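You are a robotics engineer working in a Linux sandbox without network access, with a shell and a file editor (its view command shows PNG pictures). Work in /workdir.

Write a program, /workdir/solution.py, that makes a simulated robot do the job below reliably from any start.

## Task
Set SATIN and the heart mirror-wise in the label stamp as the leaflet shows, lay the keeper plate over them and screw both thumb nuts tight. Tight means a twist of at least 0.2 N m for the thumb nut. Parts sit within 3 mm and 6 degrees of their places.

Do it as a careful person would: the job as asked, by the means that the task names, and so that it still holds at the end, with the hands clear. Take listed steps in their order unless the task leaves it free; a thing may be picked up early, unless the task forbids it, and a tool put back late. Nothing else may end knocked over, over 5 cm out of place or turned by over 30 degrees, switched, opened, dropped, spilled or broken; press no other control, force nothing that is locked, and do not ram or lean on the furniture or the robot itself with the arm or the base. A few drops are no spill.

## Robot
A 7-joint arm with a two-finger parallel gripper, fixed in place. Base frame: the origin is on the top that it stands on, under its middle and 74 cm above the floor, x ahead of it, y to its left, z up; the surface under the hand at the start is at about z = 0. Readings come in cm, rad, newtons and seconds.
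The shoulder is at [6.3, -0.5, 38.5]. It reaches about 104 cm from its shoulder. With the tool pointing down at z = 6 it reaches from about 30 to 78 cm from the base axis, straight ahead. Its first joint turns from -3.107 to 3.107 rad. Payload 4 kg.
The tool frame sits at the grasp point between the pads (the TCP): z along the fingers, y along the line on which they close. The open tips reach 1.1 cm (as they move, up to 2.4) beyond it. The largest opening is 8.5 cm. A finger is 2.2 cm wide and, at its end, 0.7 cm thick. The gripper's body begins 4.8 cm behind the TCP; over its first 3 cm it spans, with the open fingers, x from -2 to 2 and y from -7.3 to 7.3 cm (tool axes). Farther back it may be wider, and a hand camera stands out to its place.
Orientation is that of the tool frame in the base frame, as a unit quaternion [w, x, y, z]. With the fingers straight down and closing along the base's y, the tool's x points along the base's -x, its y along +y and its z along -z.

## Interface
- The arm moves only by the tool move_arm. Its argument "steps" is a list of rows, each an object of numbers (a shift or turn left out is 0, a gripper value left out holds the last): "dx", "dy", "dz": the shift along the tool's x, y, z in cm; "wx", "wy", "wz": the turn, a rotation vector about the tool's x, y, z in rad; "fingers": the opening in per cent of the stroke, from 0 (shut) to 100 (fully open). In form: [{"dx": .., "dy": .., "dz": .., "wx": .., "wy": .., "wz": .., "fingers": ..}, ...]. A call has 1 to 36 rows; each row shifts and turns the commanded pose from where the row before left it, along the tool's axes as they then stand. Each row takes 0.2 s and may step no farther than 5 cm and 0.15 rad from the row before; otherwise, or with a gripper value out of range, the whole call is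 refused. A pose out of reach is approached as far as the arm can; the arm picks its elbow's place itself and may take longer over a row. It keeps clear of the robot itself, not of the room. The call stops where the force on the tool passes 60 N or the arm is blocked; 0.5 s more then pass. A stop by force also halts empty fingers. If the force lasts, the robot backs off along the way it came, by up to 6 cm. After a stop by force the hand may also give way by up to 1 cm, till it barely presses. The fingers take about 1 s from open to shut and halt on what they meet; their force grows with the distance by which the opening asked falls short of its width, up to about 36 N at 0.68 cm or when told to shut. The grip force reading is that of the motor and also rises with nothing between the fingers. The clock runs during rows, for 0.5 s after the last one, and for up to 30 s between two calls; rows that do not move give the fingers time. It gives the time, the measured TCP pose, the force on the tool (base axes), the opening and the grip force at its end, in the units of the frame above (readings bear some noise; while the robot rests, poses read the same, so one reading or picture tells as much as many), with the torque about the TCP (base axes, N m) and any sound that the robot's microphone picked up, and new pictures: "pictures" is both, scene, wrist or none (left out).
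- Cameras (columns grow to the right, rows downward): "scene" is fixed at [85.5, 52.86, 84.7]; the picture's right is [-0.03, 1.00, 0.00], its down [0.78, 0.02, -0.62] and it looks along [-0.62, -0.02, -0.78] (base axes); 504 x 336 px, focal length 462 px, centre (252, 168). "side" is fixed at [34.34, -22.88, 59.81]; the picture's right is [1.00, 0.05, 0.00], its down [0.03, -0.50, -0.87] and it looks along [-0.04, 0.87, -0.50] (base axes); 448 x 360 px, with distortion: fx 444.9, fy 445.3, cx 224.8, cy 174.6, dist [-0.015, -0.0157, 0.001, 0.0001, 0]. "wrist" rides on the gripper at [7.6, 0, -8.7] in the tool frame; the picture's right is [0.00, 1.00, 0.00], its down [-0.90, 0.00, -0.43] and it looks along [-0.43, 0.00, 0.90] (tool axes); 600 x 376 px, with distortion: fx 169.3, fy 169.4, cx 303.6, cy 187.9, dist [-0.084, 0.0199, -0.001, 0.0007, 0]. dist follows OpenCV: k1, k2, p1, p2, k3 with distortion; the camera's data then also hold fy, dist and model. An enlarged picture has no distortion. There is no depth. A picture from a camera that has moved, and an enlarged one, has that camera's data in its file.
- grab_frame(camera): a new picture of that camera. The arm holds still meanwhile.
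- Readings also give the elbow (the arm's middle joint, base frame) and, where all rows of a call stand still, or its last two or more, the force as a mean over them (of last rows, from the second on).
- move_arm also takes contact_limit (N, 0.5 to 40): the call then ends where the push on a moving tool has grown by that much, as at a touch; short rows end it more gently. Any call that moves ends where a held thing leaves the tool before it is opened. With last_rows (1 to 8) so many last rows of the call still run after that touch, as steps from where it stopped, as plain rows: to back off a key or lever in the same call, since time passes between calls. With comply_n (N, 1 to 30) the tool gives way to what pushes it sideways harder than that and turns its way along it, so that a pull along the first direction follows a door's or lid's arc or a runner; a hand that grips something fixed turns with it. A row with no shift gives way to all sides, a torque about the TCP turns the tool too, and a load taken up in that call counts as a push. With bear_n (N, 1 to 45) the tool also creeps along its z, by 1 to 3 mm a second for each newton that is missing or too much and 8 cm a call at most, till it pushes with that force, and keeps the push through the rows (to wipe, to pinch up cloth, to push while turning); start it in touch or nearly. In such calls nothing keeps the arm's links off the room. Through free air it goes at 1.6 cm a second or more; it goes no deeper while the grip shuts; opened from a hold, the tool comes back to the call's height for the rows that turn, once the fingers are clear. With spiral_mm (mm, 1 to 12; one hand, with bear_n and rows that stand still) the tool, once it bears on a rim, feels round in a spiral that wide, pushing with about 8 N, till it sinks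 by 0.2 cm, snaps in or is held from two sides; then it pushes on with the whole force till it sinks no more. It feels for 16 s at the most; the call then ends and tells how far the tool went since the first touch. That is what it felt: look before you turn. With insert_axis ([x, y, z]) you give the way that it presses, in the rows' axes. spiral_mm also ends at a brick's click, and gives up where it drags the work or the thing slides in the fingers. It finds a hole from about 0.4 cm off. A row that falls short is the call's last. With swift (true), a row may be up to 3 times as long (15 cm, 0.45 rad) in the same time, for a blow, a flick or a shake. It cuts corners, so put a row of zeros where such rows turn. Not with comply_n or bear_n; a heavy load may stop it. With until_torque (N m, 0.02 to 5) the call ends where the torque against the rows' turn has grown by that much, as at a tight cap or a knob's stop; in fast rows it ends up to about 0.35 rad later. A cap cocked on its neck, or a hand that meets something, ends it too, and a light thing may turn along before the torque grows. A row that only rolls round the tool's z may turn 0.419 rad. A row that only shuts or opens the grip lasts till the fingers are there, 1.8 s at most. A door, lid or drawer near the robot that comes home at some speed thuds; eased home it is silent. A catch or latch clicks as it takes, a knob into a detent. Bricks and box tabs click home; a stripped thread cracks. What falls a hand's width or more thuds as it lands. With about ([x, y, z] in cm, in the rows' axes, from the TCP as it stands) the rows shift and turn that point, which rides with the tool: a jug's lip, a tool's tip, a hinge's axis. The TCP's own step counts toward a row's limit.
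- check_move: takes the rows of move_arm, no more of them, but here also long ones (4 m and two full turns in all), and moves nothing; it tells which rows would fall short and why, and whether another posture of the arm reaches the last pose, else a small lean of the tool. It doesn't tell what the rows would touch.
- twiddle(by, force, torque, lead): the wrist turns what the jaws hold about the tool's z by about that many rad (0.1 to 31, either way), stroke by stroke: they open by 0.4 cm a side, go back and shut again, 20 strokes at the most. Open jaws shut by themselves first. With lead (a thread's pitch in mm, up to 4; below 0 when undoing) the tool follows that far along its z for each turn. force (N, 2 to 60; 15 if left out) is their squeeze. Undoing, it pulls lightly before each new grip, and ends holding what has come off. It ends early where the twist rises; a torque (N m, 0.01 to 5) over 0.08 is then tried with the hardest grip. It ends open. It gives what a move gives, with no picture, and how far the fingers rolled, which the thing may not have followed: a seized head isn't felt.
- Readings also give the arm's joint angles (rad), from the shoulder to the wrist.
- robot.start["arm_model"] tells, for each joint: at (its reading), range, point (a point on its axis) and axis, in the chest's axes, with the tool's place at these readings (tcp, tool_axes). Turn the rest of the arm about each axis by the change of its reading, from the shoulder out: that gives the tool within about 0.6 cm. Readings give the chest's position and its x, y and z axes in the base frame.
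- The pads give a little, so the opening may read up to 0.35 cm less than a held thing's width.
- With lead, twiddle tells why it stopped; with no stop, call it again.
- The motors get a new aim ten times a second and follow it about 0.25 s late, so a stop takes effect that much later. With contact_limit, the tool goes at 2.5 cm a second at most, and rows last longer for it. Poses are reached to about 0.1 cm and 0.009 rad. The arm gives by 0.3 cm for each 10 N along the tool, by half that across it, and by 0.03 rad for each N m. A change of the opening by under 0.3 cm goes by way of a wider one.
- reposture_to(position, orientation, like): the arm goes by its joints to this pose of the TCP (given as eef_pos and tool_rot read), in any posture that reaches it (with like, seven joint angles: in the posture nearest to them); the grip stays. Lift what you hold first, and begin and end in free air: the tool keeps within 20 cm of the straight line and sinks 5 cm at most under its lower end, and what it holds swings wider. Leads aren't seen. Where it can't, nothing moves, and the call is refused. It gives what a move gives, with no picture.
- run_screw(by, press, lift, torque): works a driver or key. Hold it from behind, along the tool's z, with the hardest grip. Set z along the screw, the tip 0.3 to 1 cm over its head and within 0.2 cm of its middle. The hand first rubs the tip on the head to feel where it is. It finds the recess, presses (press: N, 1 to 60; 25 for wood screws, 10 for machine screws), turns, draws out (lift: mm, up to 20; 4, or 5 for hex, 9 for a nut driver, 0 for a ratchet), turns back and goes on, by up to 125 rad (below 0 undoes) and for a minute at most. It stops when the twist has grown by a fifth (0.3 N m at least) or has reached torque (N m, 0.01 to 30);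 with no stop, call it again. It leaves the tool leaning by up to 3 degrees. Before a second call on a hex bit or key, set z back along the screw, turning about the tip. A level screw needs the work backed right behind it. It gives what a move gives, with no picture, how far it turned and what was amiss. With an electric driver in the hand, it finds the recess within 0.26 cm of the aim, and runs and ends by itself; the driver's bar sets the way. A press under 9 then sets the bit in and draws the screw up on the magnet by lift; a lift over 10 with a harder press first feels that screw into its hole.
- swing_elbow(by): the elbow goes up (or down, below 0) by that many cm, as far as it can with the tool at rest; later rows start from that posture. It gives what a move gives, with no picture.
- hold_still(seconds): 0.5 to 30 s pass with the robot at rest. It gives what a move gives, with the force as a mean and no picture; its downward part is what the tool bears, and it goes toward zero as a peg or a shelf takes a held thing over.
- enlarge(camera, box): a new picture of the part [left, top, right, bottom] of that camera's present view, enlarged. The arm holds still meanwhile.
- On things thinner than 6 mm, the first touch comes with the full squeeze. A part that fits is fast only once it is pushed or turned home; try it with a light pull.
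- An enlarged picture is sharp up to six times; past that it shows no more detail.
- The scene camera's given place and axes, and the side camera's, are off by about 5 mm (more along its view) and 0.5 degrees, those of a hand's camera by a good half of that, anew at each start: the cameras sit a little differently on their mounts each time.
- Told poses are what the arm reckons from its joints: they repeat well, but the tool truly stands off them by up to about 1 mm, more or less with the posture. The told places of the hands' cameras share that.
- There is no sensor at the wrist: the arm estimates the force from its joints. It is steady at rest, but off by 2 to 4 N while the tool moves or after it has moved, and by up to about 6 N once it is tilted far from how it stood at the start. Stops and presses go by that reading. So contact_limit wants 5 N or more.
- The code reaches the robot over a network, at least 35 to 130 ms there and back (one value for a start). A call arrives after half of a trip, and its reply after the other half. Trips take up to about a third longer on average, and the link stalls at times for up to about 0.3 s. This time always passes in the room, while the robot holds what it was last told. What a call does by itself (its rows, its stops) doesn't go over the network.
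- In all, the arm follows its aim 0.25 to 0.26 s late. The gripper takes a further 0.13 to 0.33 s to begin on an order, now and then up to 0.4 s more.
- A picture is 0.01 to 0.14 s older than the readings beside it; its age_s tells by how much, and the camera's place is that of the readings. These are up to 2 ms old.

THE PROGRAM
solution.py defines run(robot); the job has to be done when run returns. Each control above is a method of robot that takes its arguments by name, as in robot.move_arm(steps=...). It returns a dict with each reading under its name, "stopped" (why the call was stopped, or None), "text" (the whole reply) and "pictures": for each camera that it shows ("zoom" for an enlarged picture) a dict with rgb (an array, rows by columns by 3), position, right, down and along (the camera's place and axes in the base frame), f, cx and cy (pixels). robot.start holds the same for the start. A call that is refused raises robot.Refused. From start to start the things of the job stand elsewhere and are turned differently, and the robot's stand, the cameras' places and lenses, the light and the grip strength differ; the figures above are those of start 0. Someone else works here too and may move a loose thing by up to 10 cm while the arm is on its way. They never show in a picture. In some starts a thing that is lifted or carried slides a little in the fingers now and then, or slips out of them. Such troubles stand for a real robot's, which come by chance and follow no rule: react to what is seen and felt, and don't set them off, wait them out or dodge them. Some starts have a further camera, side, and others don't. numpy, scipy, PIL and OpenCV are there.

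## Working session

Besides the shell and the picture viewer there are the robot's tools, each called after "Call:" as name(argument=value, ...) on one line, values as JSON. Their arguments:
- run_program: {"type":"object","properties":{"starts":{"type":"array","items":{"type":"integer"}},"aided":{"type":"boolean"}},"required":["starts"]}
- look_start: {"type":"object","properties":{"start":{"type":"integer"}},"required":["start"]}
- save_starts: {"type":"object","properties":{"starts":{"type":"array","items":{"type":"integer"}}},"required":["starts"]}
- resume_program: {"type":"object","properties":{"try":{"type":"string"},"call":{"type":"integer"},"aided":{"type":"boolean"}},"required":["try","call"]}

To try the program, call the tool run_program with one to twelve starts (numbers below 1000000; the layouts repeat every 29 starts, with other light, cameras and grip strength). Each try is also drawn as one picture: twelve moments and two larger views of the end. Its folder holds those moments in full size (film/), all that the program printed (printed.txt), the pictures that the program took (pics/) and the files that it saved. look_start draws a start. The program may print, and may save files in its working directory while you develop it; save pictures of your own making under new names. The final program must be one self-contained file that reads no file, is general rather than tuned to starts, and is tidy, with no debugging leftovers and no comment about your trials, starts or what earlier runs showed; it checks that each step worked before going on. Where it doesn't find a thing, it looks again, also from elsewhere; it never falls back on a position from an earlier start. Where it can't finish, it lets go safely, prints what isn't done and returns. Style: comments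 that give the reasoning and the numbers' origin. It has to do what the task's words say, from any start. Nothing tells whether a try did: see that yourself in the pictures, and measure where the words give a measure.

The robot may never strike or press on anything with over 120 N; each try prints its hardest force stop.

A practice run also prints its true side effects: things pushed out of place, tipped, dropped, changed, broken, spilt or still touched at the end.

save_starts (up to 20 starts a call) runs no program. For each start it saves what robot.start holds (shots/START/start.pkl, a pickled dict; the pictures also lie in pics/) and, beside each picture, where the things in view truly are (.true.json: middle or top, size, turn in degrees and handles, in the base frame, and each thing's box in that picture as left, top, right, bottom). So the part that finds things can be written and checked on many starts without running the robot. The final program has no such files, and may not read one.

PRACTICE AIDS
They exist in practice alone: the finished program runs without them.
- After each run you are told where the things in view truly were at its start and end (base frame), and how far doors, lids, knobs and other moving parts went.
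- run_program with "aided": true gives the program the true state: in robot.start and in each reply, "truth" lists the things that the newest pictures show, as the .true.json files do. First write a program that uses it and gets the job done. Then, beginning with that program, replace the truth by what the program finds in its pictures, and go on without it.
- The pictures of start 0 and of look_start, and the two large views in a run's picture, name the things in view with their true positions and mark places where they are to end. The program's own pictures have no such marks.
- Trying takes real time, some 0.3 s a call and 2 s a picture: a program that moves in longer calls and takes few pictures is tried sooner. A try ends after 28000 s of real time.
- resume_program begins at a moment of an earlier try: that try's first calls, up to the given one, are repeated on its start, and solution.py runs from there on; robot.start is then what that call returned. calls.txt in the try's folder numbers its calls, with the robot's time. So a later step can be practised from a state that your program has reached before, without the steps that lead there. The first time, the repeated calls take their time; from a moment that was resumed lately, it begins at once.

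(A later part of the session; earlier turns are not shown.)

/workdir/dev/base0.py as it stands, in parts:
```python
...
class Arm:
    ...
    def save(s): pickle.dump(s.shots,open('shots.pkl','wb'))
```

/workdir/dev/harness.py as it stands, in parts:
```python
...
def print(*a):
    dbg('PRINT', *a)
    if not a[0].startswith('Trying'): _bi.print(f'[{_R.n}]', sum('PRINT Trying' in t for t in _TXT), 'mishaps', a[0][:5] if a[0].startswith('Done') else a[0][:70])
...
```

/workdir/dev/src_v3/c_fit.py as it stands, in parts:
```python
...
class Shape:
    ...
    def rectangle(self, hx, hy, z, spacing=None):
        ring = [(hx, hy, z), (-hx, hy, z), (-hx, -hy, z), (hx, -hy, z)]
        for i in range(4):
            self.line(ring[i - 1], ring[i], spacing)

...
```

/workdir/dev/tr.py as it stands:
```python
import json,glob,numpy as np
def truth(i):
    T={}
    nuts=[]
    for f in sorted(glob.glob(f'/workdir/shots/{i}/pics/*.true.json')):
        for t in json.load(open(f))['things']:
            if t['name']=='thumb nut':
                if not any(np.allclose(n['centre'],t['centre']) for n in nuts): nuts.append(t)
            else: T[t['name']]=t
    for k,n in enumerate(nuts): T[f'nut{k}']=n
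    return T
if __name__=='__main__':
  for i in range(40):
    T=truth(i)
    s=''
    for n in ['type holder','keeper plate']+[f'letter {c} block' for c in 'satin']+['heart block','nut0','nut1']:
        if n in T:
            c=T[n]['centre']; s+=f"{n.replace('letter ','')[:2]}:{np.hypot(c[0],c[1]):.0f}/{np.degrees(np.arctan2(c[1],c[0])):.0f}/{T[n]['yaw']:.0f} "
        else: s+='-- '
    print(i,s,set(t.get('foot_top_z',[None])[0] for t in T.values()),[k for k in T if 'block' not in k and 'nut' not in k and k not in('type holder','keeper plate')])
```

```bash
cd /workdir; cat src/e_seeing.py
```

```text
# ---------------------------------------------------------------- finding things in pictures

def warmth(rgb):
    """Red less blue over their sum: about -0.05 on the board, 0.27 on wood, 0.5 and more on brass."""
    return (rgb[..., 0] - rgb[..., 2]) / (rgb[..., 0] + rgb[..., 2] + 12)


def brass_mask(view):
    """Brass is yellow. Wood and cloth have about as much more green than blue as they have more
    red than green (wood up to 0.08 more); brass has 0.15 and more, unless it glares."""
    red, green, blue = cv2.GaussianBlur(view.rgb.astype(np.float32), (0, 0), 0.8).transpose(2, 0, 1)
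    yellow, orange = (green - blue) / (green + blue + 12), (red - green) / (red + green + 12)
    needed = np.where(np.minimum(red, green) > 240, 0.08, 0.125)
    # Overexposed wood turns as yellow as that, but over more than the 4 cm that a block can span.
    _, patches, sizes, _ = cv2.connectedComponentsWithStats(((red > 235) & (yellow > 0.04)).astype(np.uint8))
    sunlit = (patches > 0) & (sizes[:, 2:4].max(1) > 4.5 * view.scale(view.middle))[patches]
    return (yellow - np.abs(orange) > needed) & (orange < 0.25) & ~sunlit


def find_board(views):
    """The board's pose and a mark up to 1. Wood lies beside it and before it, but not behind."""
    xs, ys = np.arange(-70.0, 160), np.arange(-100.0, 150)
    total, count = 0, 0
    for view in views:
        rgb, seen = view.plan(shift(z=BOARD_TOP), xs, ys)
        green = (rgb[..., 1] - rgb[..., 0]) / (rgb[..., 1] + rgb[..., 0] + 12)
        wood = np.clip((warmth(rgb) - 0.1) / 0.08, -1, 1)
        total = total + np.dstack([wood, np.clip(green / 0.03, -1, 1)]) * seen[..., None]
        count = count + seen
    looks = (total / np.maximum(count, 1)[..., None]).astype(np.float32)
    r = np.arange(-52.0, 53)
    gx, gy = np.meshgrid(r, r)
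    best = (-1.0, None)
    for yaw in np.radians(np.arange(0, 360, 2.0)):
        x, y = np.cos(yaw) * gx + np.sin(yaw) * gy, np.cos(yaw) * gy - np.sin(yaw) * gx
        out = np.maximum(np.abs(x) - BOARD_HALF[0], -y - BOARD_HALF[1])
        rim = np.clip(out, -1, 1) * (np.abs(out) < 4) * (y < 22)
        inner = (out < -1) & (y < LEAFLET_FOOT - 2)
        kernel = np.dstack([0.75 * rim / np.abs(rim).sum(), 0.25 * inner / inner.sum()])
        marks = cv2.matchTemplate(looks, kernel.astype(np.float32), cv2.TM_CCORR)
        _, mark, _, (column, row) = cv2.minMaxLoc(marks)
        if mark > best[0]:
            best = (mark, flat(xs[column] + r[-1], ys[row] + r[-1], BOARD_TOP, yaw))
    return best[1], best[0]


def fit_board(board, views):
    shape = Shape(1.0)
    hx, hy = BOARD_HALF
    shape.line((-hx, -hy, 0), (hx, -hy, 0))
    for x in (-hx, hx):
        shape.line((x, -hy, 0), (x, LEAFLET_FOOT, 0))
    return fit(shape, board, views, (3, 3, 1e-3, 1e-4, 1e-4, 0.05), (2, 1.5, 1, 0.6, 0.4))


def edge_field(view, T, xs, ys):
    """The direction of edges on a plane, as cosine and sine of twice their normal's angle,
    fading out where there is no edge; and where the plane is seen."""
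    fine = [np.arange(2 * len(s)) * (s[1] - s[0]) / 2 + s[0] - (s[1] - s[0]) / 4 for s in (xs, ys)]
    rgb, seen = view.plan(T, *fine)
    tone = cv2.GaussianBlur(16 * np.sqrt(rgb), (0, 0), 1.0)
    gx, gy = cv2.Sobel(tone, cv2.CV_32F, 1, 0) / 8, cv2.Sobel(tone, cv2.CV_32F, 0, 1) / 8
    xx, xy, yy = (gx * gx).sum(2), (gx * gy).sum(2), (gy * gy).sum(2)
    seen = cv2.erode(seen.astype(np.uint8), np.ones((7, 7), np.uint8)).astype(np.float32)
    field = np.dstack([xx - yy, 2 * xy]) * (seen / (xx + yy + 20))[..., None]
    return (cv2.resize(a, (len(xs), len(ys)), interpolation=cv2.INTER_AREA) for a in (field, seen))


def edge_kernel(points, tangents, yaw, step):
    """What edge_field would hold around a part with these edges."""
    R = rot(Z * yaw)
    points, tangents = points @ R.T, tangents @ R.T
    half = int(np.linalg.norm(points[:, :2], axis=1).max() / step) + 2
    kernel = np.zeros((2 * half + 1, 2 * half + 1, 2), np.float32)
    column, row = (np.round(points[:, :2] / step).astype(int) + half).T
    twice = 2 * np.arctan2(tangents[:, 1], tangents[:, 0])
    np.add.at(kernel, (row, column), -np.c_[np.cos(twice), np.sin(twice)] / len(points))
    return kernel


def correlate(field, kernel):
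    half = len(kernel) // 2
    padded = cv2.copyMakeBorder(field, half, half, half, half, cv2.BORDER_CONSTANT)
    return cv2.matchTemplate(padded, kernel, cv2.TM_CCORR)


def peaks(marks, apart, least, most):
    """The best cells of a map, each at least so many cells from the others."""
    marks, found = marks.copy(), []
    while len(found) < most:
        _, mark, _, (column, row) = cv2.minMaxLoc(marks)
        if mark < least:
            break
        found.append((mark, row, column))
        cv2.circle(marks, (column, row), int(apart), -1, -1)
    return found


def search_grid(board, views, step):
    """The board's x and y over the area within 24 cm of the views' middles."""
    middles = apply(inv(board), [view.middle for view in views])
    return (np.arange(middles[:, i].min() - 24, middles[:, i].max() + 24, step) for i in (0, 1))


def spot_plates(part_shape, levels, views, board):
    """Likely poses of the holder or the keeper plate with its origin at one of the levels over
    the board, the best first."""
    step = 0.25
    xs, ys = search_grid(board, views, step)
    points, tangents, shown = part_shape.edges(vec(0, 0, 1e3))
    # Only level edges of about one height stay in place on one plane from all sides.
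    keep = shown & (np.abs(tangents[:, 2]) < 0.1)
    keep &= np.abs(points[:, 2] - np.median(points[keep, 2])) < 0.9
    found = []
    for level in levels:
        plane = board @ shift(z=level + points[keep, 2].mean())
        fields, seens = zip(*(edge_field(view, plane, xs, ys) for view in views))
        field = sum(fields) / np.maximum(sum(seens), 1)[..., None]
        yaws = np.radians(np.arange(0, 180, 3.0))
        marks = np.array([correlate(field, edge_kernel(points[keep], tangents[keep], yaw, step))
                          for yaw in yaws])
        for mark, row, column in peaks(marks.max(0), 4 / step, 0.15, 3):
            yaw = yaws[marks[:, row, column].argmax()]
            found.append((mark, board @ flat(xs[column], ys[row], level, yaw)))
    return sorted(found, key=lambda item: -item[0])


def merge(found, apart):
    """Of marked poses that lie together, only the best."""
    kept = []
    for mark, T in sorted(found, key=lambda item: -item[0]):
        if all(gap(T, other) > apart for _, other in kept):
            kept.append((mark, T))
    return kept


def spot_nuts(views, board, levels):
    """Likely poses of thumb nuts that lie flat, the best first: a rim with a bore in its middle."""
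    step = 0.12
    kernels = [edge_kernel(shape.points, shape.tangents, 0, step)
               for shape in (ring(BORE_RADIUS), ring(NUT_RADIUS - 0.05))]
    found = []
    for view, level in itertools.product(views, levels):
        xs, ys = search_grid(board, [view], step)
        field, _ = edge_field(view, board @ shift(z=level + NUT_HEIGHT), xs, ys)
        bore, rim = (np.maximum(correlate(field, kernel), 0) for kernel in kernels)
        for mark, row, column in peaks(np.sqrt(bore * rim), 2 / step, 0.25, 4):
            found.append((mark, board @ shift(xs[column], ys[row], level)))
    return merge(found, 1.8)


def spot_patches(views, board, masks, least):
    """Likely places of small parts, the best first: patches of about their size in the views' masks."""
    step = 0.12
    found = []
    for view, mask in zip(views, masks):
        xs, ys = search_grid(board, [view], step)
        points = apply(board, np.stack(np.meshgrid(xs, ys, [1.2]), -1)[:, :, 0])
        pixels, inside = view.project(points)
        laid = sample(mask.astype(np.float32), pixels) * inside
        # A part stands alone; a wide area or a long line is something else.
        marks = cv2.GaussianBlur(laid, (0, 0), 1 / step) - 1.5 * cv2.GaussianBlur(laid, (0, 0), 3 / step)
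        for mark, row, column in peaks(marks.astype(np.float32), 2.6 / step, least, 10):
            T = board @ shift(xs[column], ys[row])
            steep = -unit(T[:3, 3] - view.eye)[2]  # a view from above places it best
            likely = 1.0 if on_board(board, T[:3, 3], -1) else 0.5
            found.append((min(mark, 3 * least) * steep * likely, T))
    return merge(found, 2.4)


def stray_brass(view, blocks):
    """The pixels that show brass, but none of these boxes."""
    return brass_mask(view) & ~view.covered(view.screens + grown(blocks, 0.15))


def stray_steel(view, boxes):
    """The pixels that show grey with sharp contrasts, as knurled steel has, but none of these boxes."""
    rgb = view.rgb.astype(np.float32)
    near = np.ones((5, 5), np.uint8)
    busy = (cv2.dilate(view.tone, near) - cv2.erode(view.tone, near)).mean(2) > 22
    grey = np.abs(warmth(cv2.blur(rgb, (3, 3)))) < 0.13
    steel = busy & grey & ~view.covered(view.screens + grown(boxes, 0.3))
    # From close by that leaves just the outlines of a nut's facets, so gaps of 0.5 cm are filled.
    fill = cv2.getStructuringElement(cv2.MORPH_ELLIPSE, (int(0.5 * view.scale(view.middle)) | 1,) * 2)
    return cv2.morphologyEx(steel.astype(np.uint8), cv2.MORPH_CLOSE, fill) > 0


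def read_glyph(T, view):
    """The glyph on a block at pose T: its name, the pose with y toward its top, and a mark up to 1."""
    best = (None, T, -1.0)
    for turned in (T, T @ HALF_TURN):
        rgb, seen = view.plan(turned @ shift(z=GLYPH_TOP), GLYPH_XS, GLYPH_YS)
        eye = apply(inv(turned), view.eye) - Z * GLYPH_TOP
        if seen.mean() < 0.95 or unit(eye)[2] < 0.5:
            break
        patch = np.sqrt(rgb[..., 0] + rgb[..., 1])
        # From the side, the raised glyph also shows its walls, on the side toward the eye.
        wall = eye[:2] / eye[2] * (GLYPH_TOP - FACE) / GLYPH_STEP
        for name, mask in GLYPHS.items():
            walls = [cv2.warpAffine(mask, np.c_[np.eye(2), k * wall], mask.shape[::-1]) for k in (0.5, 1)]
            drawn = cv2.GaussianBlur(np.maximum(mask, 0.55 * np.max(walls, 0)), (0, 0), 1)
            mark = float(cv2.matchTemplate(patch, drawn[2:-2, 2:-2], cv2.TM_CCOEFF_NORMED).max())
            if mark > best[2]:
                best = (name, turned, mark)
    return best


def patch_middle(view, mask, point, reach=np.inf):
    """The middle, in pixels, of the mask's patch nearest to a point; None if none is within reach."""
    scale, wanted = view.scale(point), view.project(point)[0]
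    mask = cv2.morphologyEx(mask.astype(np.uint8), cv2.MORPH_OPEN, np.ones((3, 3), np.uint8))
    # Seen from above, a block's dark face cuts its brass in two; it is at most 3.7 cm across.
    density = cv2.GaussianBlur(mask.astype(np.float32), (0, 0), 1.1 * scale)
    spots = [vec(column, row) for _, row, column in peaks(density, 2.6 * scale, 0.04, 12)]
    middle = min(spots, key=lambda spot: np.linalg.norm(spot - wanted), default=None)
    if middle is None or np.linalg.norm(middle - wanted) > reach * scale:
        return None
    pixels = np.argwhere(mask)[:, ::-1]
    for _ in range(3):
        patch = pixels[np.linalg.norm(pixels - middle, axis=1) < 2.15 * scale]
        if not len(patch):
            return None
        middle = (patch.min(0) + patch.max(0)) / 2
    return middle


# How far a part that stands level may be from a guess: free in the plane, little out of it.
LEVEL = vec(0.5, 0.5, 0.04, 0.004, 0.004, 0.2)
TIPPED = vec(0.5, 0.5, 0.4, 0.012, 0.012, 0.2)
NEAR = vec(0.15, 0.15, 0.15, 0.005, 0.005, 0.005)
LOOSE = vec(0.5, 0.5, 0.5, 0.2, 0.2, 0.2)


def fit_upright_block(view, pixel, floors):
    """A block that shows round a pixel and stands on one of the floors: its pose, glyph and support."""
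    best = (None, None, 0.0)
    for floor in floors:
        x, y, _ = view.on_plane(pixel, floor + 1.4)[0]
        for yaws in np.radians(np.arange(0, 180, 7.5)).reshape(4, -1):
            T = snap(BLOCK.shape, flat(x, y, floor, 0), view, 0.7, [Z * yaw for yaw in yaws])
            T = fit(BLOCK.shape, T, [view], LEVEL, prior=flat(*T[:2, 3], floor, yaw_of(T)))
            glyph, T, match = read_glyph(T, view)
            mark = support(BLOCK.shape, T, [view])
            if match > 0.7 and mark > best[2]:
                best = (T, glyph, mark)
    return best


def fit_flat_nut(view, point, floors):
    """A nut that lies flat near a point on one of the floors, either way up: its pose and support."""
    pixel = view.project(point)[0]
    guesses = [flat(*view.on_plane(pixel, floor + NUT.middle[2])[0, :2], floor, 0) for floor in floors]
    T, mark = max((fit_level(NUT.shape, guess, view, 1.5) for guess in guesses), key=lambda found: found[1])
    # Either way up it shows a bore and a rim. Between them its top is plain, with no support at
    # all for a ring; upside down the collar's rim gives 0.5 and more.
    if support(ring(COLLAR_RADIUS), T @ NUT_FLIP, [view]) > 0.25:
        T = fit(NUT.shape, T @ NUT_FLIP, [view], LEVEL, (0.1, 0.06, 0.05))
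        return T, support(NUT.shape, T, [view])
    return T, mark


def crossing(views, pixels):
    """The point nearest to the lines of sight through these pixels."""
    A, b = np.zeros((3, 3)), np.zeros(3)
    for view, pixel in zip(views, pixels):
        d = view.rays(pixel)[0]
        across = np.eye(3) - np.outer(d, d)
        A, b = A + across, b + across @ view.eye
    return np.linalg.solve(A + 1e-9 * np.eye(3), b)


def edge_windows(view, point, size, reach):
    """For sliding an outline of some size over a view, within reach of a point. Gives a function that turns
    the outline's pixels and normals into a map of marks, and the slide of each cell in pixels."""
    cell = 0.1 * view.scale(point)
    half, slides = round((1.2 * size + 0.7 + reach) / 0.1), round(reach / 0.1)
    corner = view.project(point)[0] - half * cell
    fine = np.stack(np.meshgrid(*[np.arange(0, 2 * half + 1, 0.5)] * 2), -1) * cell + corner
    tone = sample(cv2.GaussianBlur(view.tone, (0, 0), 0.3 * cell), fine)
    gx, gy = (cv2.Sobel(tone, cv2.CV_32F, *order) / 8 for order in ((1, 0), (0, 1)))
    total = (gx * gx + gy * gy).sum(2)
    maps = []
    for a in np.arange(12) * np.pi / 12:
        across = ((gx * np.cos(a) + gy * np.sin(a)) ** 2).sum(2)
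        mark = ((across / (total + 1e-3)) ** 6 * total / (total + 25)).astype(np.float32)
        maps.append(cv2.GaussianBlur(cv2.dilate(mark, np.ones((3, 3))), (0, 0), 1.5)[::2, ::2])
    windows = np.lib.stride_tricks.sliding_window_view(np.array(maps), (2 * slides + 1,) * 2, (1, 2))

    def best_slide(u, normals):
        columns, rows = np.clip(np.round((u - corner) / cell).astype(int) - slides, 0, windows.shape[1] - 1).T
        bins = np.round(np.arctan2(normals[:, 1], normals[:, 0]) * 12 / np.pi).astype(int) % 12
        marks = windows[bins, rows, columns].sum(0) / (len(u) + 20)
        _, mark, _, at = cv2.minMaxLoc(marks)
        return mark, (vec(*at) - slides) * cell

    return best_slide


def attitudes(kind, guess):
    """The ways a part may lie after a fall: flat on one of its sides, or leaning on something."""
    if kind is KEEPER:
        steps = itertools.product(np.arange(-4, 5) * 0.12, np.arange(-7, 8) * 0.045, np.arange(-3, 4) * 0.04)
        return [rot(Z * (yaw_of(guess) + yaw)) @ rot(Y * pitch) @ rot(X * roll) for roll, pitch, yaw in steps]
    sides = [rot(axis * quarters * np.pi / 2) for axis, quarters in ((X, 0), (X, 1), (X, 2), (Y, 1))]
    lying = [rot(Z * yaw) @ side for side in sides for yaw in np.arange(72) * np.pi / 36]
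    return lying + list(Rotation.random(6000 if kind is BLOCK else 1500, random_state=0).as_matrix())


def fit_tumbled(kind, guess, views, point, possible):
    """The pose of a part whose middle is near a point, and its support. All its attitudes are
    slid over the first view, the best of them over the others, and the best of those are
    fitted; possible tells whether a pose can be."""
    found = [[0.0, R, []] for R in attitudes(kind, guess)]
    for view in views:
        best_slide, middle = edge_windows(view, point, kind.size, 1.4), view.project(point)[0]
        for item in found:
            _, _, u, normals = outline(kind.shape, pose(item[1], point) @ shift(*-kind.middle), view)
            mark, slide = best_slide(u, normals) if len(u) else (0.0, 0.0)
            item[0] += mark
            item[2].append(middle + slide)
        found = sorted(found, key=lambda item: -item[0])[:500]
    best, tried = (None, 0.0), []
    axes = slice(2, 3) if kind is NUT else slice(0, 3)  # a nut's spin doesn't show
    for _, R, middles in found:
        if len(tried) == 30 or any(np.linalg.norm((R - Q)[:, axes], axis=0).max() * kind.size < 0.4 for Q in tried):
            continue
        tried.append(R)
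        T = pose(R, crossing(views, middles)) @ shift(*-kind.middle)
        # The views disagree by a millimetre or two, so each is judged on its own.
        T = fit(kind.shape, T, views, LOOSE, (0.3, 0.25, 0.2, 0.15, 0.1, 0.06), slack=0.1)
        mark = np.mean([support(kind.shape, fit(kind.shape, T, [view], NEAR, (0.2, 0.1, 0.06)), [view])
                        for view in views])
        if mark > best[1] and possible(T):
            best = (T, float(mark))
    return best


def fit_level(shape, guess, view, reach, screens=(), spread=LEVEL, rises=(0.0,)):
    """A part that lies as guessed, but for a slide of up to reach and a slight turn: its pose
    and support. Where the part's or the camera's height is in doubt, each of rises is tried."""
    turns = [Z * 0] if shape is NUT.shape else [Z * a for a in np.linspace(-0.06, 0.06, 5)]
    best = (guess, 0.0)
    for rise in rises:
        T = guess
        for slide in (reach, 0.3):
            T = snap(shape, T, view, slide, turns, screens)
            # The slide was across the line of sight; follow that line back to the part's level.
            ray = T[:3, 3] - view.eye
            T = pose(p=ray * (guess[2, 3] + rise - T[2, 3]) / ray[2]) @ T
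        T = fit(shape, T, [view], spread, (0.3, 0.2, 0.15, 0.1, 0.06, 0.05), screens)
        best = max(best, (T, support(shape, T, [view], screens)), key=lambda found: found[1])
    return best


def print_contrast(T, view):
    """How much busier the middle of the holder's -y side is than its ends; None if it doesn't show."""
    side = T @ shift(0, -BASE_HALF[1], -BASE_THICK / 2) @ turn(X * np.pi / 2)
    if unit(apply(inv(side), view.eye))[2] < 0.2:
        return None
    xs = np.arange(-7, 7, 0.04)
    rgb, seen = view.plan(side, xs, np.arange(-0.3, 0.31, 0.1))
    if seen.mean() < 0.9:
        return None
    tone = np.log(rgb.sum(2) + 30)
    ripple = np.abs(cv2.blur(tone, (3, 3)) - cv2.blur(tone, (21, 3))).mean(0)
    return float(ripple[np.abs(xs) < 3].mean() / (ripple[np.abs(xs) > 4.2].mean() + 0.004))


def calibrate(mount, shape, views, seen, tilted):
    """The wrist camera's true mount and the holder's pose, from views of it from several sides
    and the poses at which they show it."""
    # The camera is off by about 3 mm (more along its view) and 0.3 degrees. The holder's height
    # is known from the board's, unless it tilts over the rim.
    give = (0.12, 0.03) if tilted else (0.04, 0.002)
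    spread = np.r_[0.3, 0.3, 0.6, [0.005] * 3, 2, 2, give[0], give[1], give[1], 0.2]
    stiffness = np.diag(1 / spread ** 2)
    mount0 = mount
    holder = holder0 = flat(*seen[0][:2, 3], BOARD_TOP + HOLDER.rest, yaw_of(seen[0]))
    for _ in range(4):
        A = stiffness.copy()
        b = stiffness @ np.r_[twist_between(mount, mount0), twist_between(holder, holder0)]
        for view, T in zip(views, seen):
            # Each view fixes the holder relative to the camera, the better the more edges it has;
            # but the arm itself stands off its readings by up to 1 mm.
            _, weight, J = edge_terms(shape, T, view, 0.05)
            sure = J.T @ (J * weight[:, None]) + 1e-6 * np.eye(6)
            sure = np.linalg.inv(np.linalg.inv(sure) + np.diag(np.r_[[0.04] * 3, [0.003] * 3] ** 2))
            relative = inv(view.camera) @ T

            def miss(step):
                return twist_between(view.tool @ nudge(mount, step[:6]) @ relative, nudge(holder, step[6:]))

            now = miss(np.zeros(12))
            J = np.array([(miss(1e-4 * e) - now) / 1e-4 for e in np.eye(12)]).T
            A, b = A + J.T @ sure @ J, b - J.T @ sure @ now
        step = np.linalg.solve(A, b)
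        mount, holder = nudge(mount, step[:6]), nudge(holder, step[6:])
    return mount, holder


def clutter_near(point, views, board, screens):
    """Points on top of whatever lies on the table beside the board near the point (a tray, say):
    where no view shows wood. Its rim is as high as the board, things on it up to 3 cm."""
    step = 0.2
    r = np.arange(-6, 6.01, step)
    xs, ys = point[0] + r, point[1] + r
    gx, gy = np.meshgrid(xs, ys)
    cells = np.stack([gx, gy, 0 * gx + BOARD_TOP], -1)
    wood, other = np.zeros(gx.shape, bool), np.zeros(gx.shape, bool)
    for view in views:
        rgb, seen = view.plan(shift(z=BOARD_TOP), xs, ys)
        seen &= ~hidden_by(screens, cells.reshape(-1, 3), view.eye).reshape(gx.shape)
        woody = (warmth(rgb) > 0.14) & (rgb[..., 1] > 0.6 * rgb[..., 0])
        wood, other = wood | (seen & woody), other | (seen & ~woody)
    taken = (other & ~wood & ~on_board(board, cells, -0.3)).astype(np.uint8)
    taken = cv2.morphologyEx(taken, cv2.MORPH_OPEN, np.ones((2, 2), np.uint8))
    cells[cv2.distanceTransform(taken, cv2.DIST_L2, 3) * step > 1.6, 2] = 3.0
    return cells[taken > 0]
```

```bash
cd /workdir; cat src/f_arm.py; cat dev/lib.py | head -80; cat dev/harness.py | head -120
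```

```text
# ---------------------------------------------------------------- the arm

UPPER_ARM, FOREARM, HAND_LENGTH = 42.08, 31.43, 30.95   # between the joints of robot.start["arm_model"]
WRIST_SPAN = (26.0, 71.3)    # shoulder to wrist, just inside what the elbow's range allows
WRIST_BEND = 1.95            # the sixth joint ends at 2.04
DOWN = np.diag([1.0, -1.0, -1.0])
ROW_SHIFT, ROW_TURN, MOST_ROWS = 3.5, 0.14, 36
TOUCH = 9.0                  # N: well over the 2 to 4 N that the force reading errs by on the move


def rows_along(start, path, row_shift=ROW_SHIFT):
    """The rows of move_arm that lead from one pose through others in straight lines."""
    rows = []
    for goal in path:
        twist = twist_between(start, goal)
        n = int(np.ceil(max(np.linalg.norm(twist[:3]) / row_shift, np.linalg.norm(twist[3:]) / ROW_TURN, 1e-6)))
        for i in range(n):
            step = twist_between(nudge(start, twist * i / n), nudge(start, twist * (i + 1) / n))
            rows.append(dict(zip(("dx", "dy", "dz", "wx", "wy", "wz"), map(float, step))))
        start = goal
    return rows


class Arm:
    """The robot's controls in terms of poses. It keeps track of the commanded pose (aim), from
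    which rows count, beside the measured one (tool)."""

    def __init__(self, robot):
        self.robot = robot
        start = robot.start
        self.chest, self.model = pose(np.array(start["chest axes"]).T, start["chest position"]), start["arm_model"]
        joints = apply(self.chest, self.model["point"])
        self.shoulder = vec(*joints[0, :2], joints[1, 2])
        self.lens = start["pictures"]["wrist"]
        self.mount = pose(CAMERA_AXES, CAMERA_PLACE)
        self.failed = []   # poses that the hand didn't get to, or at which it got no hold
        self.take(start)

    def take(self, reply, aim=None):
        """Notes a reply. After a stop the robot counts from where the tool got to."""
        w, x, y, z = reply["tool_rot"]
        self.tool = pose(Rotation.from_quat((x, y, z, w)).as_matrix(), reply["eef_pos"])
        self.width, self.joints = reply["grip_width"], reply["joint angles"]
        self.aim = self.tool if aim is None or reply["stopped"] else aim
        # The fifth and seventh joints together tell which way round the hand is wound.
        wound = self.joints[4] + self.joints[6]
        self.roll = wound + wrap(self.polar(self.tool)[5] - wound)
        self.reply = reply
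        return reply["stopped"]

    # Poses as the arm sees them: bearing and distance from its first axis, height, the hand's
    # lean (two numbers), and its roll, which is 0 with the camera outward and the last joint centred.

    def polar(self, T):
        dx, dy = T[:2, 3] - self.shoulder[:2]
        bearing = np.arctan2(dy, dx)
        R = rot(-Z * bearing) @ T[:3, :3]
        lean = swing(-Z, R[:, 2])
        return vec(bearing, np.hypot(dx, dy), T[2, 3], *rotvec(lean)[:2], yaw_of(lean.T @ R))

    def cartesian(self, bearing, radius, z, lean_x, lean_y, roll):
        R = rot(Z * bearing) @ rot((lean_x, lean_y, 0)) @ rot(Z * roll) @ DOWN
        return pose(R, (*(self.shoulder[:2] + radius * vec(np.cos(bearing), np.sin(bearing))), z))

    def radius(self, points):
        return np.linalg.norm(np.asarray(points)[..., :2] - self.shoulder[:2], axis=-1)

    def outward(self, point):
        return unit(vec(*(point[:2] - self.shoulder[:2]), 0))

    def forearm(self, T):
        """The forearm's direction at a pose, with the elbow up; None if the wrist doesn't get there."""
        way = T[:3, 3] - HAND_LENGTH * T[:3, 2] - self.shoulder
        span = np.linalg.norm(way)
        if not WRIST_SPAN[0] < span < WRIST_SPAN[1] or np.hypot(*way[:2]) < 18:
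            return None
        way /= span
        along = (UPPER_ARM ** 2 - FOREARM ** 2 + span ** 2) / (2 * span)
        elbow = along * way + np.sqrt(UPPER_ARM ** 2 - along ** 2) * unit(Z - way[2] * way)
        return unit(span * way - elbow)

    def reaches(self, T):
        forearm = self.forearm(T)
        return forearm is not None and angle(forearm, T[:3, 2]) < WRIST_BEND

    @property
    def flipped(self):
        """Whether the wrist has turned over, as it may where the hand passes near the forearm's line.
        The sixth joint then bends backward for a hand that points down, and reaches no longer holds."""
        forearm, across = self.forearm(self.tool), np.cross(Z, self.outward(self.tool[:3, 3]))
        return self.joints[5] < 0 and forearm is not None and np.cross(forearm, self.tool[:3, 2]) @ across > 0.5

    def strain(self, T):
        """A cost for awkward poses: a leaning hand, a roll that the elbow has to help with, and
        likeness to a pose that has failed, so that a new try is made in another way."""
        _, _, _, lean_x, lean_y, roll = self.polar(T)
        beyond = max(abs(roll) - 2.0, 0)
        failures = sum(gap(T, other) < 8 and np.abs(T - other)[:3, :3].max() < 0.25 for other in self.failed)
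        return (1.5 * lean_x ** 2 + lean_y ** 2 + 0.02 * roll ** 2 + 0.7 * failures
                + beyond ** 2 * (0.3 + 3 * np.hypot(lean_x, lean_y)))

    def fingers_at(self, opening):
        return float(np.clip(100 * opening / FULL_OPENING, 0, 100))

    def follow(self, path, opening=None, row_shift=ROW_SHIFT, free=False, **options):
        """Moves through the poses and comes to rest; returns why it stopped early, or None."""
        rows = rows_along(self.aim, path, row_shift) + [{}]
        if opening is not None:
            rows[0]["fingers"] = self.fingers_at(opening)
        for first in range(0, len(rows), MOST_ROWS):
            batch, aim = rows[first:first + MOST_ROWS], self.aim
            for row in batch:
                aim = nudge(aim, [row.get(key, 0.0) for key in ("dx", "dy", "dz", "wx", "wy", "wz")])
            if self.take(self.robot.move_arm(steps=[row or {"dz": 0.0} for row in batch], **options), aim):
                break
            if self.off_aim(6):  # a row fell short and ended the call, so the other rows no longer fit
                self.aim = self.tool
                break
        stopped = self.reply["stopped"]
        # In free air the tool ends within 0.1 cm of where it is truly aimed, though a new load takes
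        # it a second or two. If it stays farther off, the commanded pose isn't where aim has it:
        # calls that press or twiddle move it.
        if free and self.off_aim():
            self.take(self.robot.hold_still(seconds=2), self.aim)
            if self.off_aim():
                self.aim = self.tool
        return stopped

    def off_aim(self, times=1):
        miss = twist_between(self.aim, self.tool) / times
        return np.linalg.norm(miss[:3]) > 0.2 or np.linalg.norm(miss[3:]) > 0.015

    def set_joints(self, joints):
        """Goes by the joints to the posture with these angles."""
        T, model = self.chest, self.model
        for wanted, at, point, axis in zip(joints, model["at"], model["point"], model["axis"]):
            T = T @ pose(rot(vec(*axis) * (wanted - at)), point) @ pose(p=-vec(*point))
        T = T @ pose(np.array(model["tool_axes"]).T, model["tcp"])
        x, y, z, w = Rotation.from_matrix(T[:3, :3]).as_quat().tolist()
        like = [float(wanted) for wanted in joints]
        return self.take(self.robot.reposture_to(position=T[:3, 3].tolist(), orientation=[w, x, y, z], like=like))

    def feel_to(self, goal, row_shift=0.4):
        """Moves toward a goal until the hand or its load touches something, and tells if it did.
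        A stop takes effect 0.25 s late, so the shorter the rows, the softer the touch."""
        return bool(self.follow([goal], row_shift=row_shift, contact_limit=TOUCH))

    def feel_in(self, force, spiral_mm):
        """Bears down on the rim of a hole and circles until what the hand holds sinks in."""
        axis = [float(v) for v in self.tool[:3, :3].T @ -Z]
        self.take(self.robot.move_arm(steps=[{"dz": 0.0}] * 5, bear_n=force, spiral_mm=spiral_mm, insert_axis=axis))
        # The arm gives by about 0.05 cm for each newton; this takes the push off again.
        self.rise(0.06 * force)

    def wring(self, by, rows):
        """Rolls the hand in that many rows, so at a pace of the caller's choice."""
        aim = self.aim @ pose(rot(Z * by))
        self.take(self.robot.move_arm(steps=[{"wz": by / rows}] * rows), aim)

    def rise(self, height):
        return self.follow([shift(z=height) @ self.aim], free=True)

    def grip(self, opening):
        """Sets the fingers and waits for them; 0 is the hardest grip."""
        rows = [{"fingers": self.fingers_at(opening)}]
        self.take(self.robot.move_arm(steps=rows), self.aim)

    def settle(self, goal, within, tries=5):
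        """Brings the measured pose closer to a goal than one move does (0.1 cm), by aiming off.
        within holds the misses allowed, as a twist."""
        for _ in range(tries):
            miss = twist_between(self.tool, goal)
            if np.all(np.abs(miss) < within):
                return
            # Only what is out of bounds is mended, so that the rest stays as it is.
            if self.follow([nudge(self.aim, 0.8 * miss * (np.abs(miss) > 0.5 * within))]):
                return

    def picture(self, point=None, radius=None):
        """A wrist picture: all of it, or enlarged round a point."""
        box = None
        if point is not None:
            x, y, depth = apply(inv(self.tool @ self.mount), point)
            height, width = self.lens["rgb"].shape[:2]
            scale = self.lens["f"] / max(depth, 1.0)
            # Enlarging more than six times shows no more.
            half = vec(width, height) / 2 * np.clip(2 * radius * scale / height, 1 / 6, 0.98)
            centre = np.clip(vec(x, y) * scale + (self.lens["cx"], self.lens["cy"]), half, (width, height) - half)
            box = [int(v) for v in np.r_[centre - half, centre + half]]
        if box:
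            picture = self.robot.enlarge(camera="wrist", box=box)["pictures"]["zoom"]
        else:
            picture = self.robot.grab_frame(camera="wrist")["pictures"]["wrist"]
        # The picture's axes are told to more places than tool_rot is.
        tool = pose(told_camera(picture)[:3, :3] @ CAMERA_AXES.T, self.tool[:3, 3])
        view = View(picture, tool @ self.mount, moved_boxes(tool, hand_screens(self.width)))
        view.tool = tool
        return view


def told_camera(picture):
    axes = np.c_[picture["right"], picture["down"], picture["along"]]
    return pose(Rotation.from_matrix(axes).as_matrix(), picture["position"])


import pickle,sys,glob,time
sys.path.insert(0,'/workdir/dev')
for _f in sorted(glob.glob('/workdir/src/*.py')): exec(compile(open(_f).read(),_f,'exec'))
np.set_printoptions(precision=3,suppress=True,linewidth=200)
def told(s):
    R=np.array([s['right'],s['down'],s['along']]).T;U,_,V=np.linalg.svd(R);return pose(U@V,s['position'])
def draw(shape,T,v,z=1.0,im=None,col=(0,0,255),screens=()):
    if im is None: im=cv2.resize(v.rgb[:,:,::-1],None,fx=z,fy=z,interpolation=cv2.INTER_CUBIC)
    if T is not None:
        for u in outline(shape,T,v,screens)[2]: cv2.circle(im,tuple(np.round((u+.5)*z-.5).astype(int)),1,col,-1)
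    return im
def sheet(ims,cols,out='/workdir/dev/a.png',z=1):
    H=max(i.shape[0] for i in ims);W=max(i.shape[1] for i in ims);rows=(len(ims)+cols-1)//cols;c=np.zeros((rows*H,cols*W,3),np.uint8)
    for k,i in enumerate(ims): c[k//cols*H:k//cols*H+i.shape[0],k%cols*W:k%cols*W+i.shape[1]]=i
    cv2.imwrite(out,cv2.resize(c,None,fx=z,fy=z,interpolation=cv2.INTER_AREA))
import re,json,os
from tr import truth
def load(run,mount=None,only=None,width=8.5):
    d=f'/workdir/runs/{run}';st=int(run.split('start')[1]);out=[]
    if mount is None:
        mount=pose(CAMERA_AXES,CAMERA_PLACE)
        for f in ('dbg.txt','printed.txt'):
            m=os.path.exists(f'{d}/{f}') and re.search(r'calibrate \[(.*?)\]',open(f'{d}/{f}').read())
            if m: mount=nudge(mount,np.array(m.group(1).split(),float));break
    L=json.load(open(d+'/pics.txt')) if os.path.exists(d+'/pics.txt') else None
    c=told_camera(json.load(open(d+'/pics/000_wrist.json')))
    e0=eval(re.search(r'eef_pos=(\[.*?\])',open(d+'/log.txt').readline()).group(1)) if L else pickle.load(open(f'/workdir/shots/{st}/start.pkl','rb'))['eef_pos']
    off=c[:3,3]-c[:3,:3]@CAMERA_AXES.T@CAMERA_PLACE-e0
    files=[f for f in glob.glob(d+'/pics/*_zoom.png')+glob.glob(d+'/pics/*_wrist.png') if not os.path.basename(f).startswith('000')]
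    files.sort(key=lambda f:int(os.path.basename(f).split('_')[0]))
    calls=[int(l.split()[0]) for l in open(d+'/calls.txt') if 'enlarge' in l or 'grab_frame' in l]
    for k,f in enumerate(files):
        if only is not None and calls[k] not in only: continue
        p=json.load(open(f[:-3]+'json'));p['rgb']=cv2.imread(f)[:,:,::-1]
        c=told_camera(p);R=c[:3,:3]@CAMERA_AXES.T;tool=pose(R,c[:3,3]-R@CAMERA_PLACE-off);w=width
        if L: w=L[k]['width'];tool[:3,3]=L[k]['eef']
        v=View(p,tool@mount,moved_boxes(tool,hand_screens(w)));v.tool=tool;v.i=calls[k];v.load=[];v.file=f
        v.truth=L[k]['truth'] if L else None;out.append(v)
    return out
def crop(v,P,rad,size=150,im=None):
    u=v.project(np.array(P,float))[0];h=rad*v.scale(np.array(P,float));k=size/(2*h)
    return cv2.warpAffine(v.rgb[:,:,::-1] if im is None else im,np.array([[k,0,size/2-k*u[0]],[0,k,size/2-k*u[1]]]),(size,size),flags=cv2.INTER_CUBIC)

# ================= development harness (not part of the final program)
import json as _js, traceback as _tb, time as _time, builtins as _bi
np.set_printoptions(precision=3, suppress=True, linewidth=200)
re_skip = __import__('re').compile(r'joints allow|[0-9.]+ times|taken|stopped in')
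class _Rec:
    def __init__(s, robot):
        s._r = robot; s.start = robot.start; s.Refused = robot.Refused; s.log = []; s.clock = robot.start['clock']; s.truth = {}; s.n = 0; s.npic = 0; s.pics = []
        s._keep('start', {}, robot.start)
    def _keep(s, name, kw, r):
        q = dict(r)
        if q.get('pictures'):
            q['pictures'] = {c: dict(p, rgb=None) for c, p in q['pictures'].items()}
            s.npic += 1
            if name != 'start': s.pics.append(dict(n=s.n, eef=list(s.eef), width=s.width, truth=r.get('truth')))
        if 'eef_pos' in q: s.eef, s.width = q['eef_pos'], q['grip_width']
        s.log.append((name, kw, q)); s.clock = r.get('clock', s.clock)
        if r.get('truth'): s.last_truth = r['truth']
    def __getattr__(s, name):
        f = getattr(s._r, name)
        def g(**kw):
            r = f(**kw); s.n += 1; s._keep(name, kw, r)
            if name == 'hold_still': dbg('   WAIT', s.log[-2][2].get('eef_pos'), r['eef_pos'], s.log[-2][2].get('joint angles'), r['joint angles'], s.log[-2][2].get('text', '').split('|')[0][:0], [l for l in s.log[-2][2].get('text', '').split('\n') if 'short' in l or 'row' in l])
            for k_ in r:
                if not re_skip.match(k_) and k_ not in ('stopped','clock','eef_pos','tool_rot','force','torque','grip_width','grasp_force','joint angles','elbow','chest position','chest axes','text','pictures','truth','mean force','fingers rolled','strokes','sound'): dbg('   KEY', k_, str(r[k_])[:120])
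            if r.get('stopped') or r.get('sound'): dbg('   STOP', name, {k: v for k, v in kw.items() if k != 'steps'}, str(r.get('stopped')).split('; the commanded')[0][:200], r.get('sound', ''), r.get('force'))
            return r
        return g
_R = None
_TXT = []
def dbg(*a):
    _TXT.append((f'[{_R.n} {_R.clock:.0f}s] ' if _R else '') + ' '.join(map(str, a)))
def print(*a):
    dbg('PRINT', *a)
    if not a[0].startswith('Trying'): _bi.print(f'[{_R.n}]', sum('PRINT Trying' in t for t in _TXT), 'mishaps', a[0][:5] if a[0].startswith('Done') else a[0][:70])
def _wrap(owner, name, show):
    f = getattr(owner, name) if not isinstance(owner, dict) else owner[name]
    def g(*a, **k):
        r = f(*a, **k)
        try: show(r, *a, **k)
        except Exception: _tb.print_exc()
        return r
    if isinstance(owner, dict): owner[name] = g
    else: setattr(owner, name, g)
def _p(T): return None if T is None else f'{np.round(T[:3,3],2)} yaw {np.degrees(yaw_of(T)):.1f} tilt {np.degrees(angle(T[:3,2],Z)):.1f}'
def _vs(part):
    if part is None: return ''
    best = None
    for t in getattr(_R, 'last_truth', []):
        d = np.linalg.norm(np.array(t['centre']) - part.middle)
        if best is None or d < best[0]: best = (d, t)
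    return '' if best is None else f"| true {best[1]['name']} off {np.round(part.middle-best[1]['centre'],2)} yaw {best[1].get('yaw')} tilt {best[1].get('tilt')}"
_wrap(Search, 'examine', lambda r, s, kind, guess: dbg('examine', kind.name, np.round(guess[:3,3],1), '->', r, _p(r.pose) if r else '', _vs(r)))
0 and _wrap(globals(), 'fit_level', lambda r, kind, *a, **k: dbg('   fit_level', kind.name, _p(r[0]), round(r[1],2)))
_wrap(globals(), 'fit_upright_block', lambda r, *a, **k: dbg('   upright', r[1], round(r[2],2)))
_wrap(globals(), 'fit_flat_nut', lambda r, *a, **k: dbg('   flat nut', _p(r[0]), round(r[1],2), _M[-2:]))
_wrap(globals(), 'fit_tumbled', lambda r, *a, **k: dbg('   any', _p(r[0]), round(r[1],2)))
_wrap(globals(), 'calibrate', lambda r, m, *a, **k: dbg('   calibrate', twist_between(m, r[0]), _p(r[1])))
_wrap(globals(), 'print_contrast', lambda r, *a, **k: r is not None and dbg('   print', round(r,2)))
_wrap(globals(), 'fit_board', lambda r, b, *a, **k: dbg('   board', _p(b), '->', _p(r)))
for _n in ('spot_patches', 'spot_nuts', 'spot_plates'):
    _wrap(globals(), _n, lambda r, *a, _n=_n, **k: dbg('  ', _n, [(round(float(m),2), *map(float,np.round(T[:3,3],0))) for m, T in r[:10]]))
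_wrap(Planner, 'cheapest', lambda r, s, part, *a: dbg('plan', part, r and (round(r.cost,2), r.opening, r.askew, 'pick', s.arm.polar(r.tool_at(part)), 'place', s.arm.polar(r.target @ r.grip.tool), 'tilt', round(angle(r.target[:3,2],Z),2))))
def _off(s, seat): return (inv(s.bench.holder.pose) @ s.arm.tool @ s.bench.in_hand)[:3, 3] - seat[:3, 3]
_M = []
_wrap(globals(), 'support', lambda r, *a, **k: _M.append(round(r, 2)))
_wrap(Handler, 'confirm', lambda r, s, part: dbg('   confirm', part, _M[-1], _vs(part)))
_wrap(Handler, 'pick', lambda r, s, part, plan: dbg('   picked', part, s.arm.width, s.arm.reply['grasp_force']))
_wrap(Handler, 'measure_grip', lambda r, s: dbg('   in hand', s.bench.held, _M[-2:], twist_between(inv(s.grip.tool), s.bench.in_hand)))
_wrap(Job, 'lower', lambda r, s, seat, *a: dbg('   lowered', _off(s, seat), s.arm.reply["force"]))
_wrap(Arm, 'feel_in', lambda r, s, *a: dbg('   FELT', a))
def _see(f):
    def g(s, point):
        T = s.bench.holder.pose
        try: return f(s, point)
        finally: dbg('   holder', _M[-1], twist_between(T, s.bench.holder.pose))
    return g
Job.see_holder = _see(Job.see_holder)
_wrap(Bench, 'unwind', lambda r, s: dbg('   UNWOUND', s.arm.joints, s.arm.tool[:3, 3]))
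_wrap(Bench, 'travel', lambda r, s, goal, *a: (not r or s.arm.flipped) and dbg('   SHORT' if not r else '   FLIPPED', s.arm.joints, s.arm.polar(goal), s.arm.polar(s.arm.tool), [l for l in s.arm.reply['text'].split('\n') if 'short' in l]))
_real_run = run
def run(robot):
    global _R
    _R = _Rec(robot); t = _time.process_time()
    try: _real_run(_R)
    except Exception: dbg(_tb.format_exc()); _bi.print(_tb.format_exc()[-250:])
    finally:
        open('pics.txt', 'w').write(_js.dumps(_R.pics, default=lambda o: np.asarray(o).tolist()))
        open('log.txt', 'w').write('\n'.join(f"{i} {n} { {k: (len(v) if k == 'steps' else v) for k, v in kw.items()} } " + ' '.join(f'{k}={r.get(k)}' for k in ('clock', 'eef_pos', 'force', 'torque', 'grip_width', 'grasp_force', 'stopped', 'joint angles')) for i, (n, kw, r) in enumerate(_R.log)))
        dbg('END calls', _R.n, 'pics', _R.npic, 'cpu', round(_time.process_time() - t))
        open('dbg.txt', 'w').write('\n'.join(_TXT) + '\n')
```

```bash
cd /workdir; python3 - <<'E'
from PIL import Image
import glob
ns=[64,67,77,80,82,85,87,89]
ims=[Image.open(f'runs/047_start1045/pics/{n:03d}_zoom.png').convert('RGB') for n in ns]
print([i.size for i in ims])
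W=420
sheet=Image.new('RGB',(W*4,W*2))
for k,i in enumerate(ims):
    i=i.copy(); i.thumbnail((W,W)); sheet.paste(i,((k%4)*W,(k//4)*W))
sheet.save('dev/sheet.png')
E
ls runs/047_start1045 | head; ls runs/047_start1045/film
```

```text
[(600, 377), (600, 377), (600, 377), (600, 377), (600, 377), (600, 377), (600, 377), (600, 377)]
calls.txt
film
film.png
pics
printed.txt
solution.py
00_0s.png
01_65s.png
02_145s.png
03_231s.png
04_361s.png
05_562s.png
06_869s.png
07_1082s.png
08_1341s.png
09_1660s.png
10_2050s.png
11_2466s.png
```

View /workdir/dev/sheet.png

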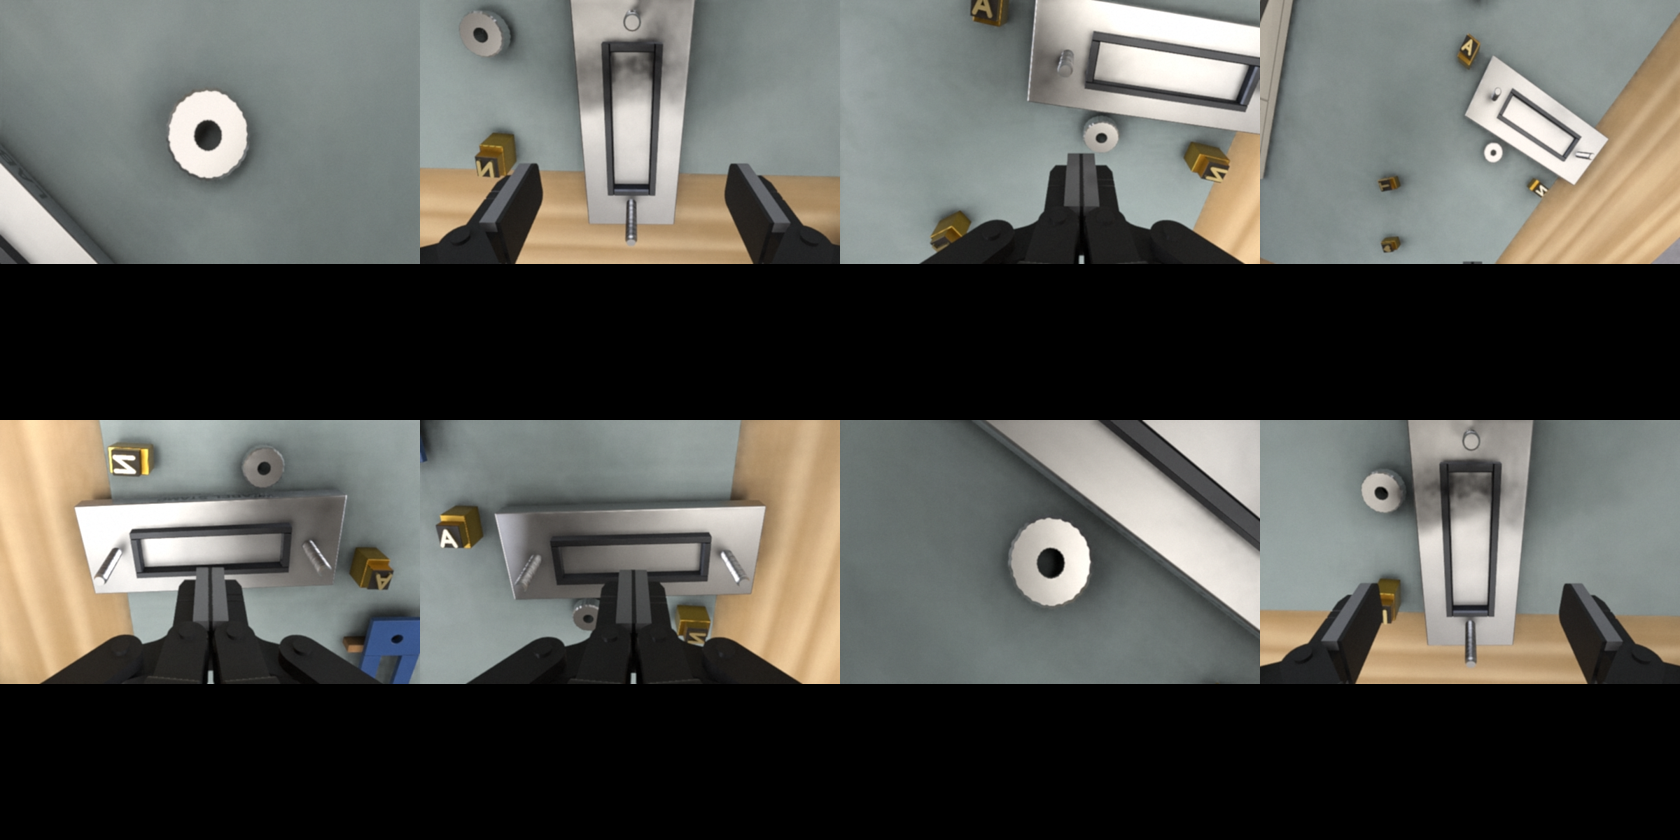

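```bash
cd /workdir; python3 - <<'E'
from PIL import Image, ImageDraw
import glob,os
fs=sorted([f for f in glob.glob('runs/047_start1045/pics/*_zoom.png')],key=lambda f:int(os.path.basename(f).split('_')[0]))
calls=[l.split() for l in open('runs/047_start1045/calls.txt') if 'enlarge' in l]
W,H=300,189
sel=list(range(22,70))
sheet=Image.new('RGB',(W*6,H*8))
for k,j in enumerate(sel):
    i=Image.open(fs[j]).convert('RGB').resize((W,H)); d=ImageDraw.Draw(i); d.rectangle((0,0,110,12),fill='black'); d.text((2,0),f'call {calls[j][0]} {calls[j][1]}s',fill='white'); sheet.paste(i,((k%6)*W,(k//6)*H))
sheet.save('dev/sheet.png')
E
```

```text
(no output)
```

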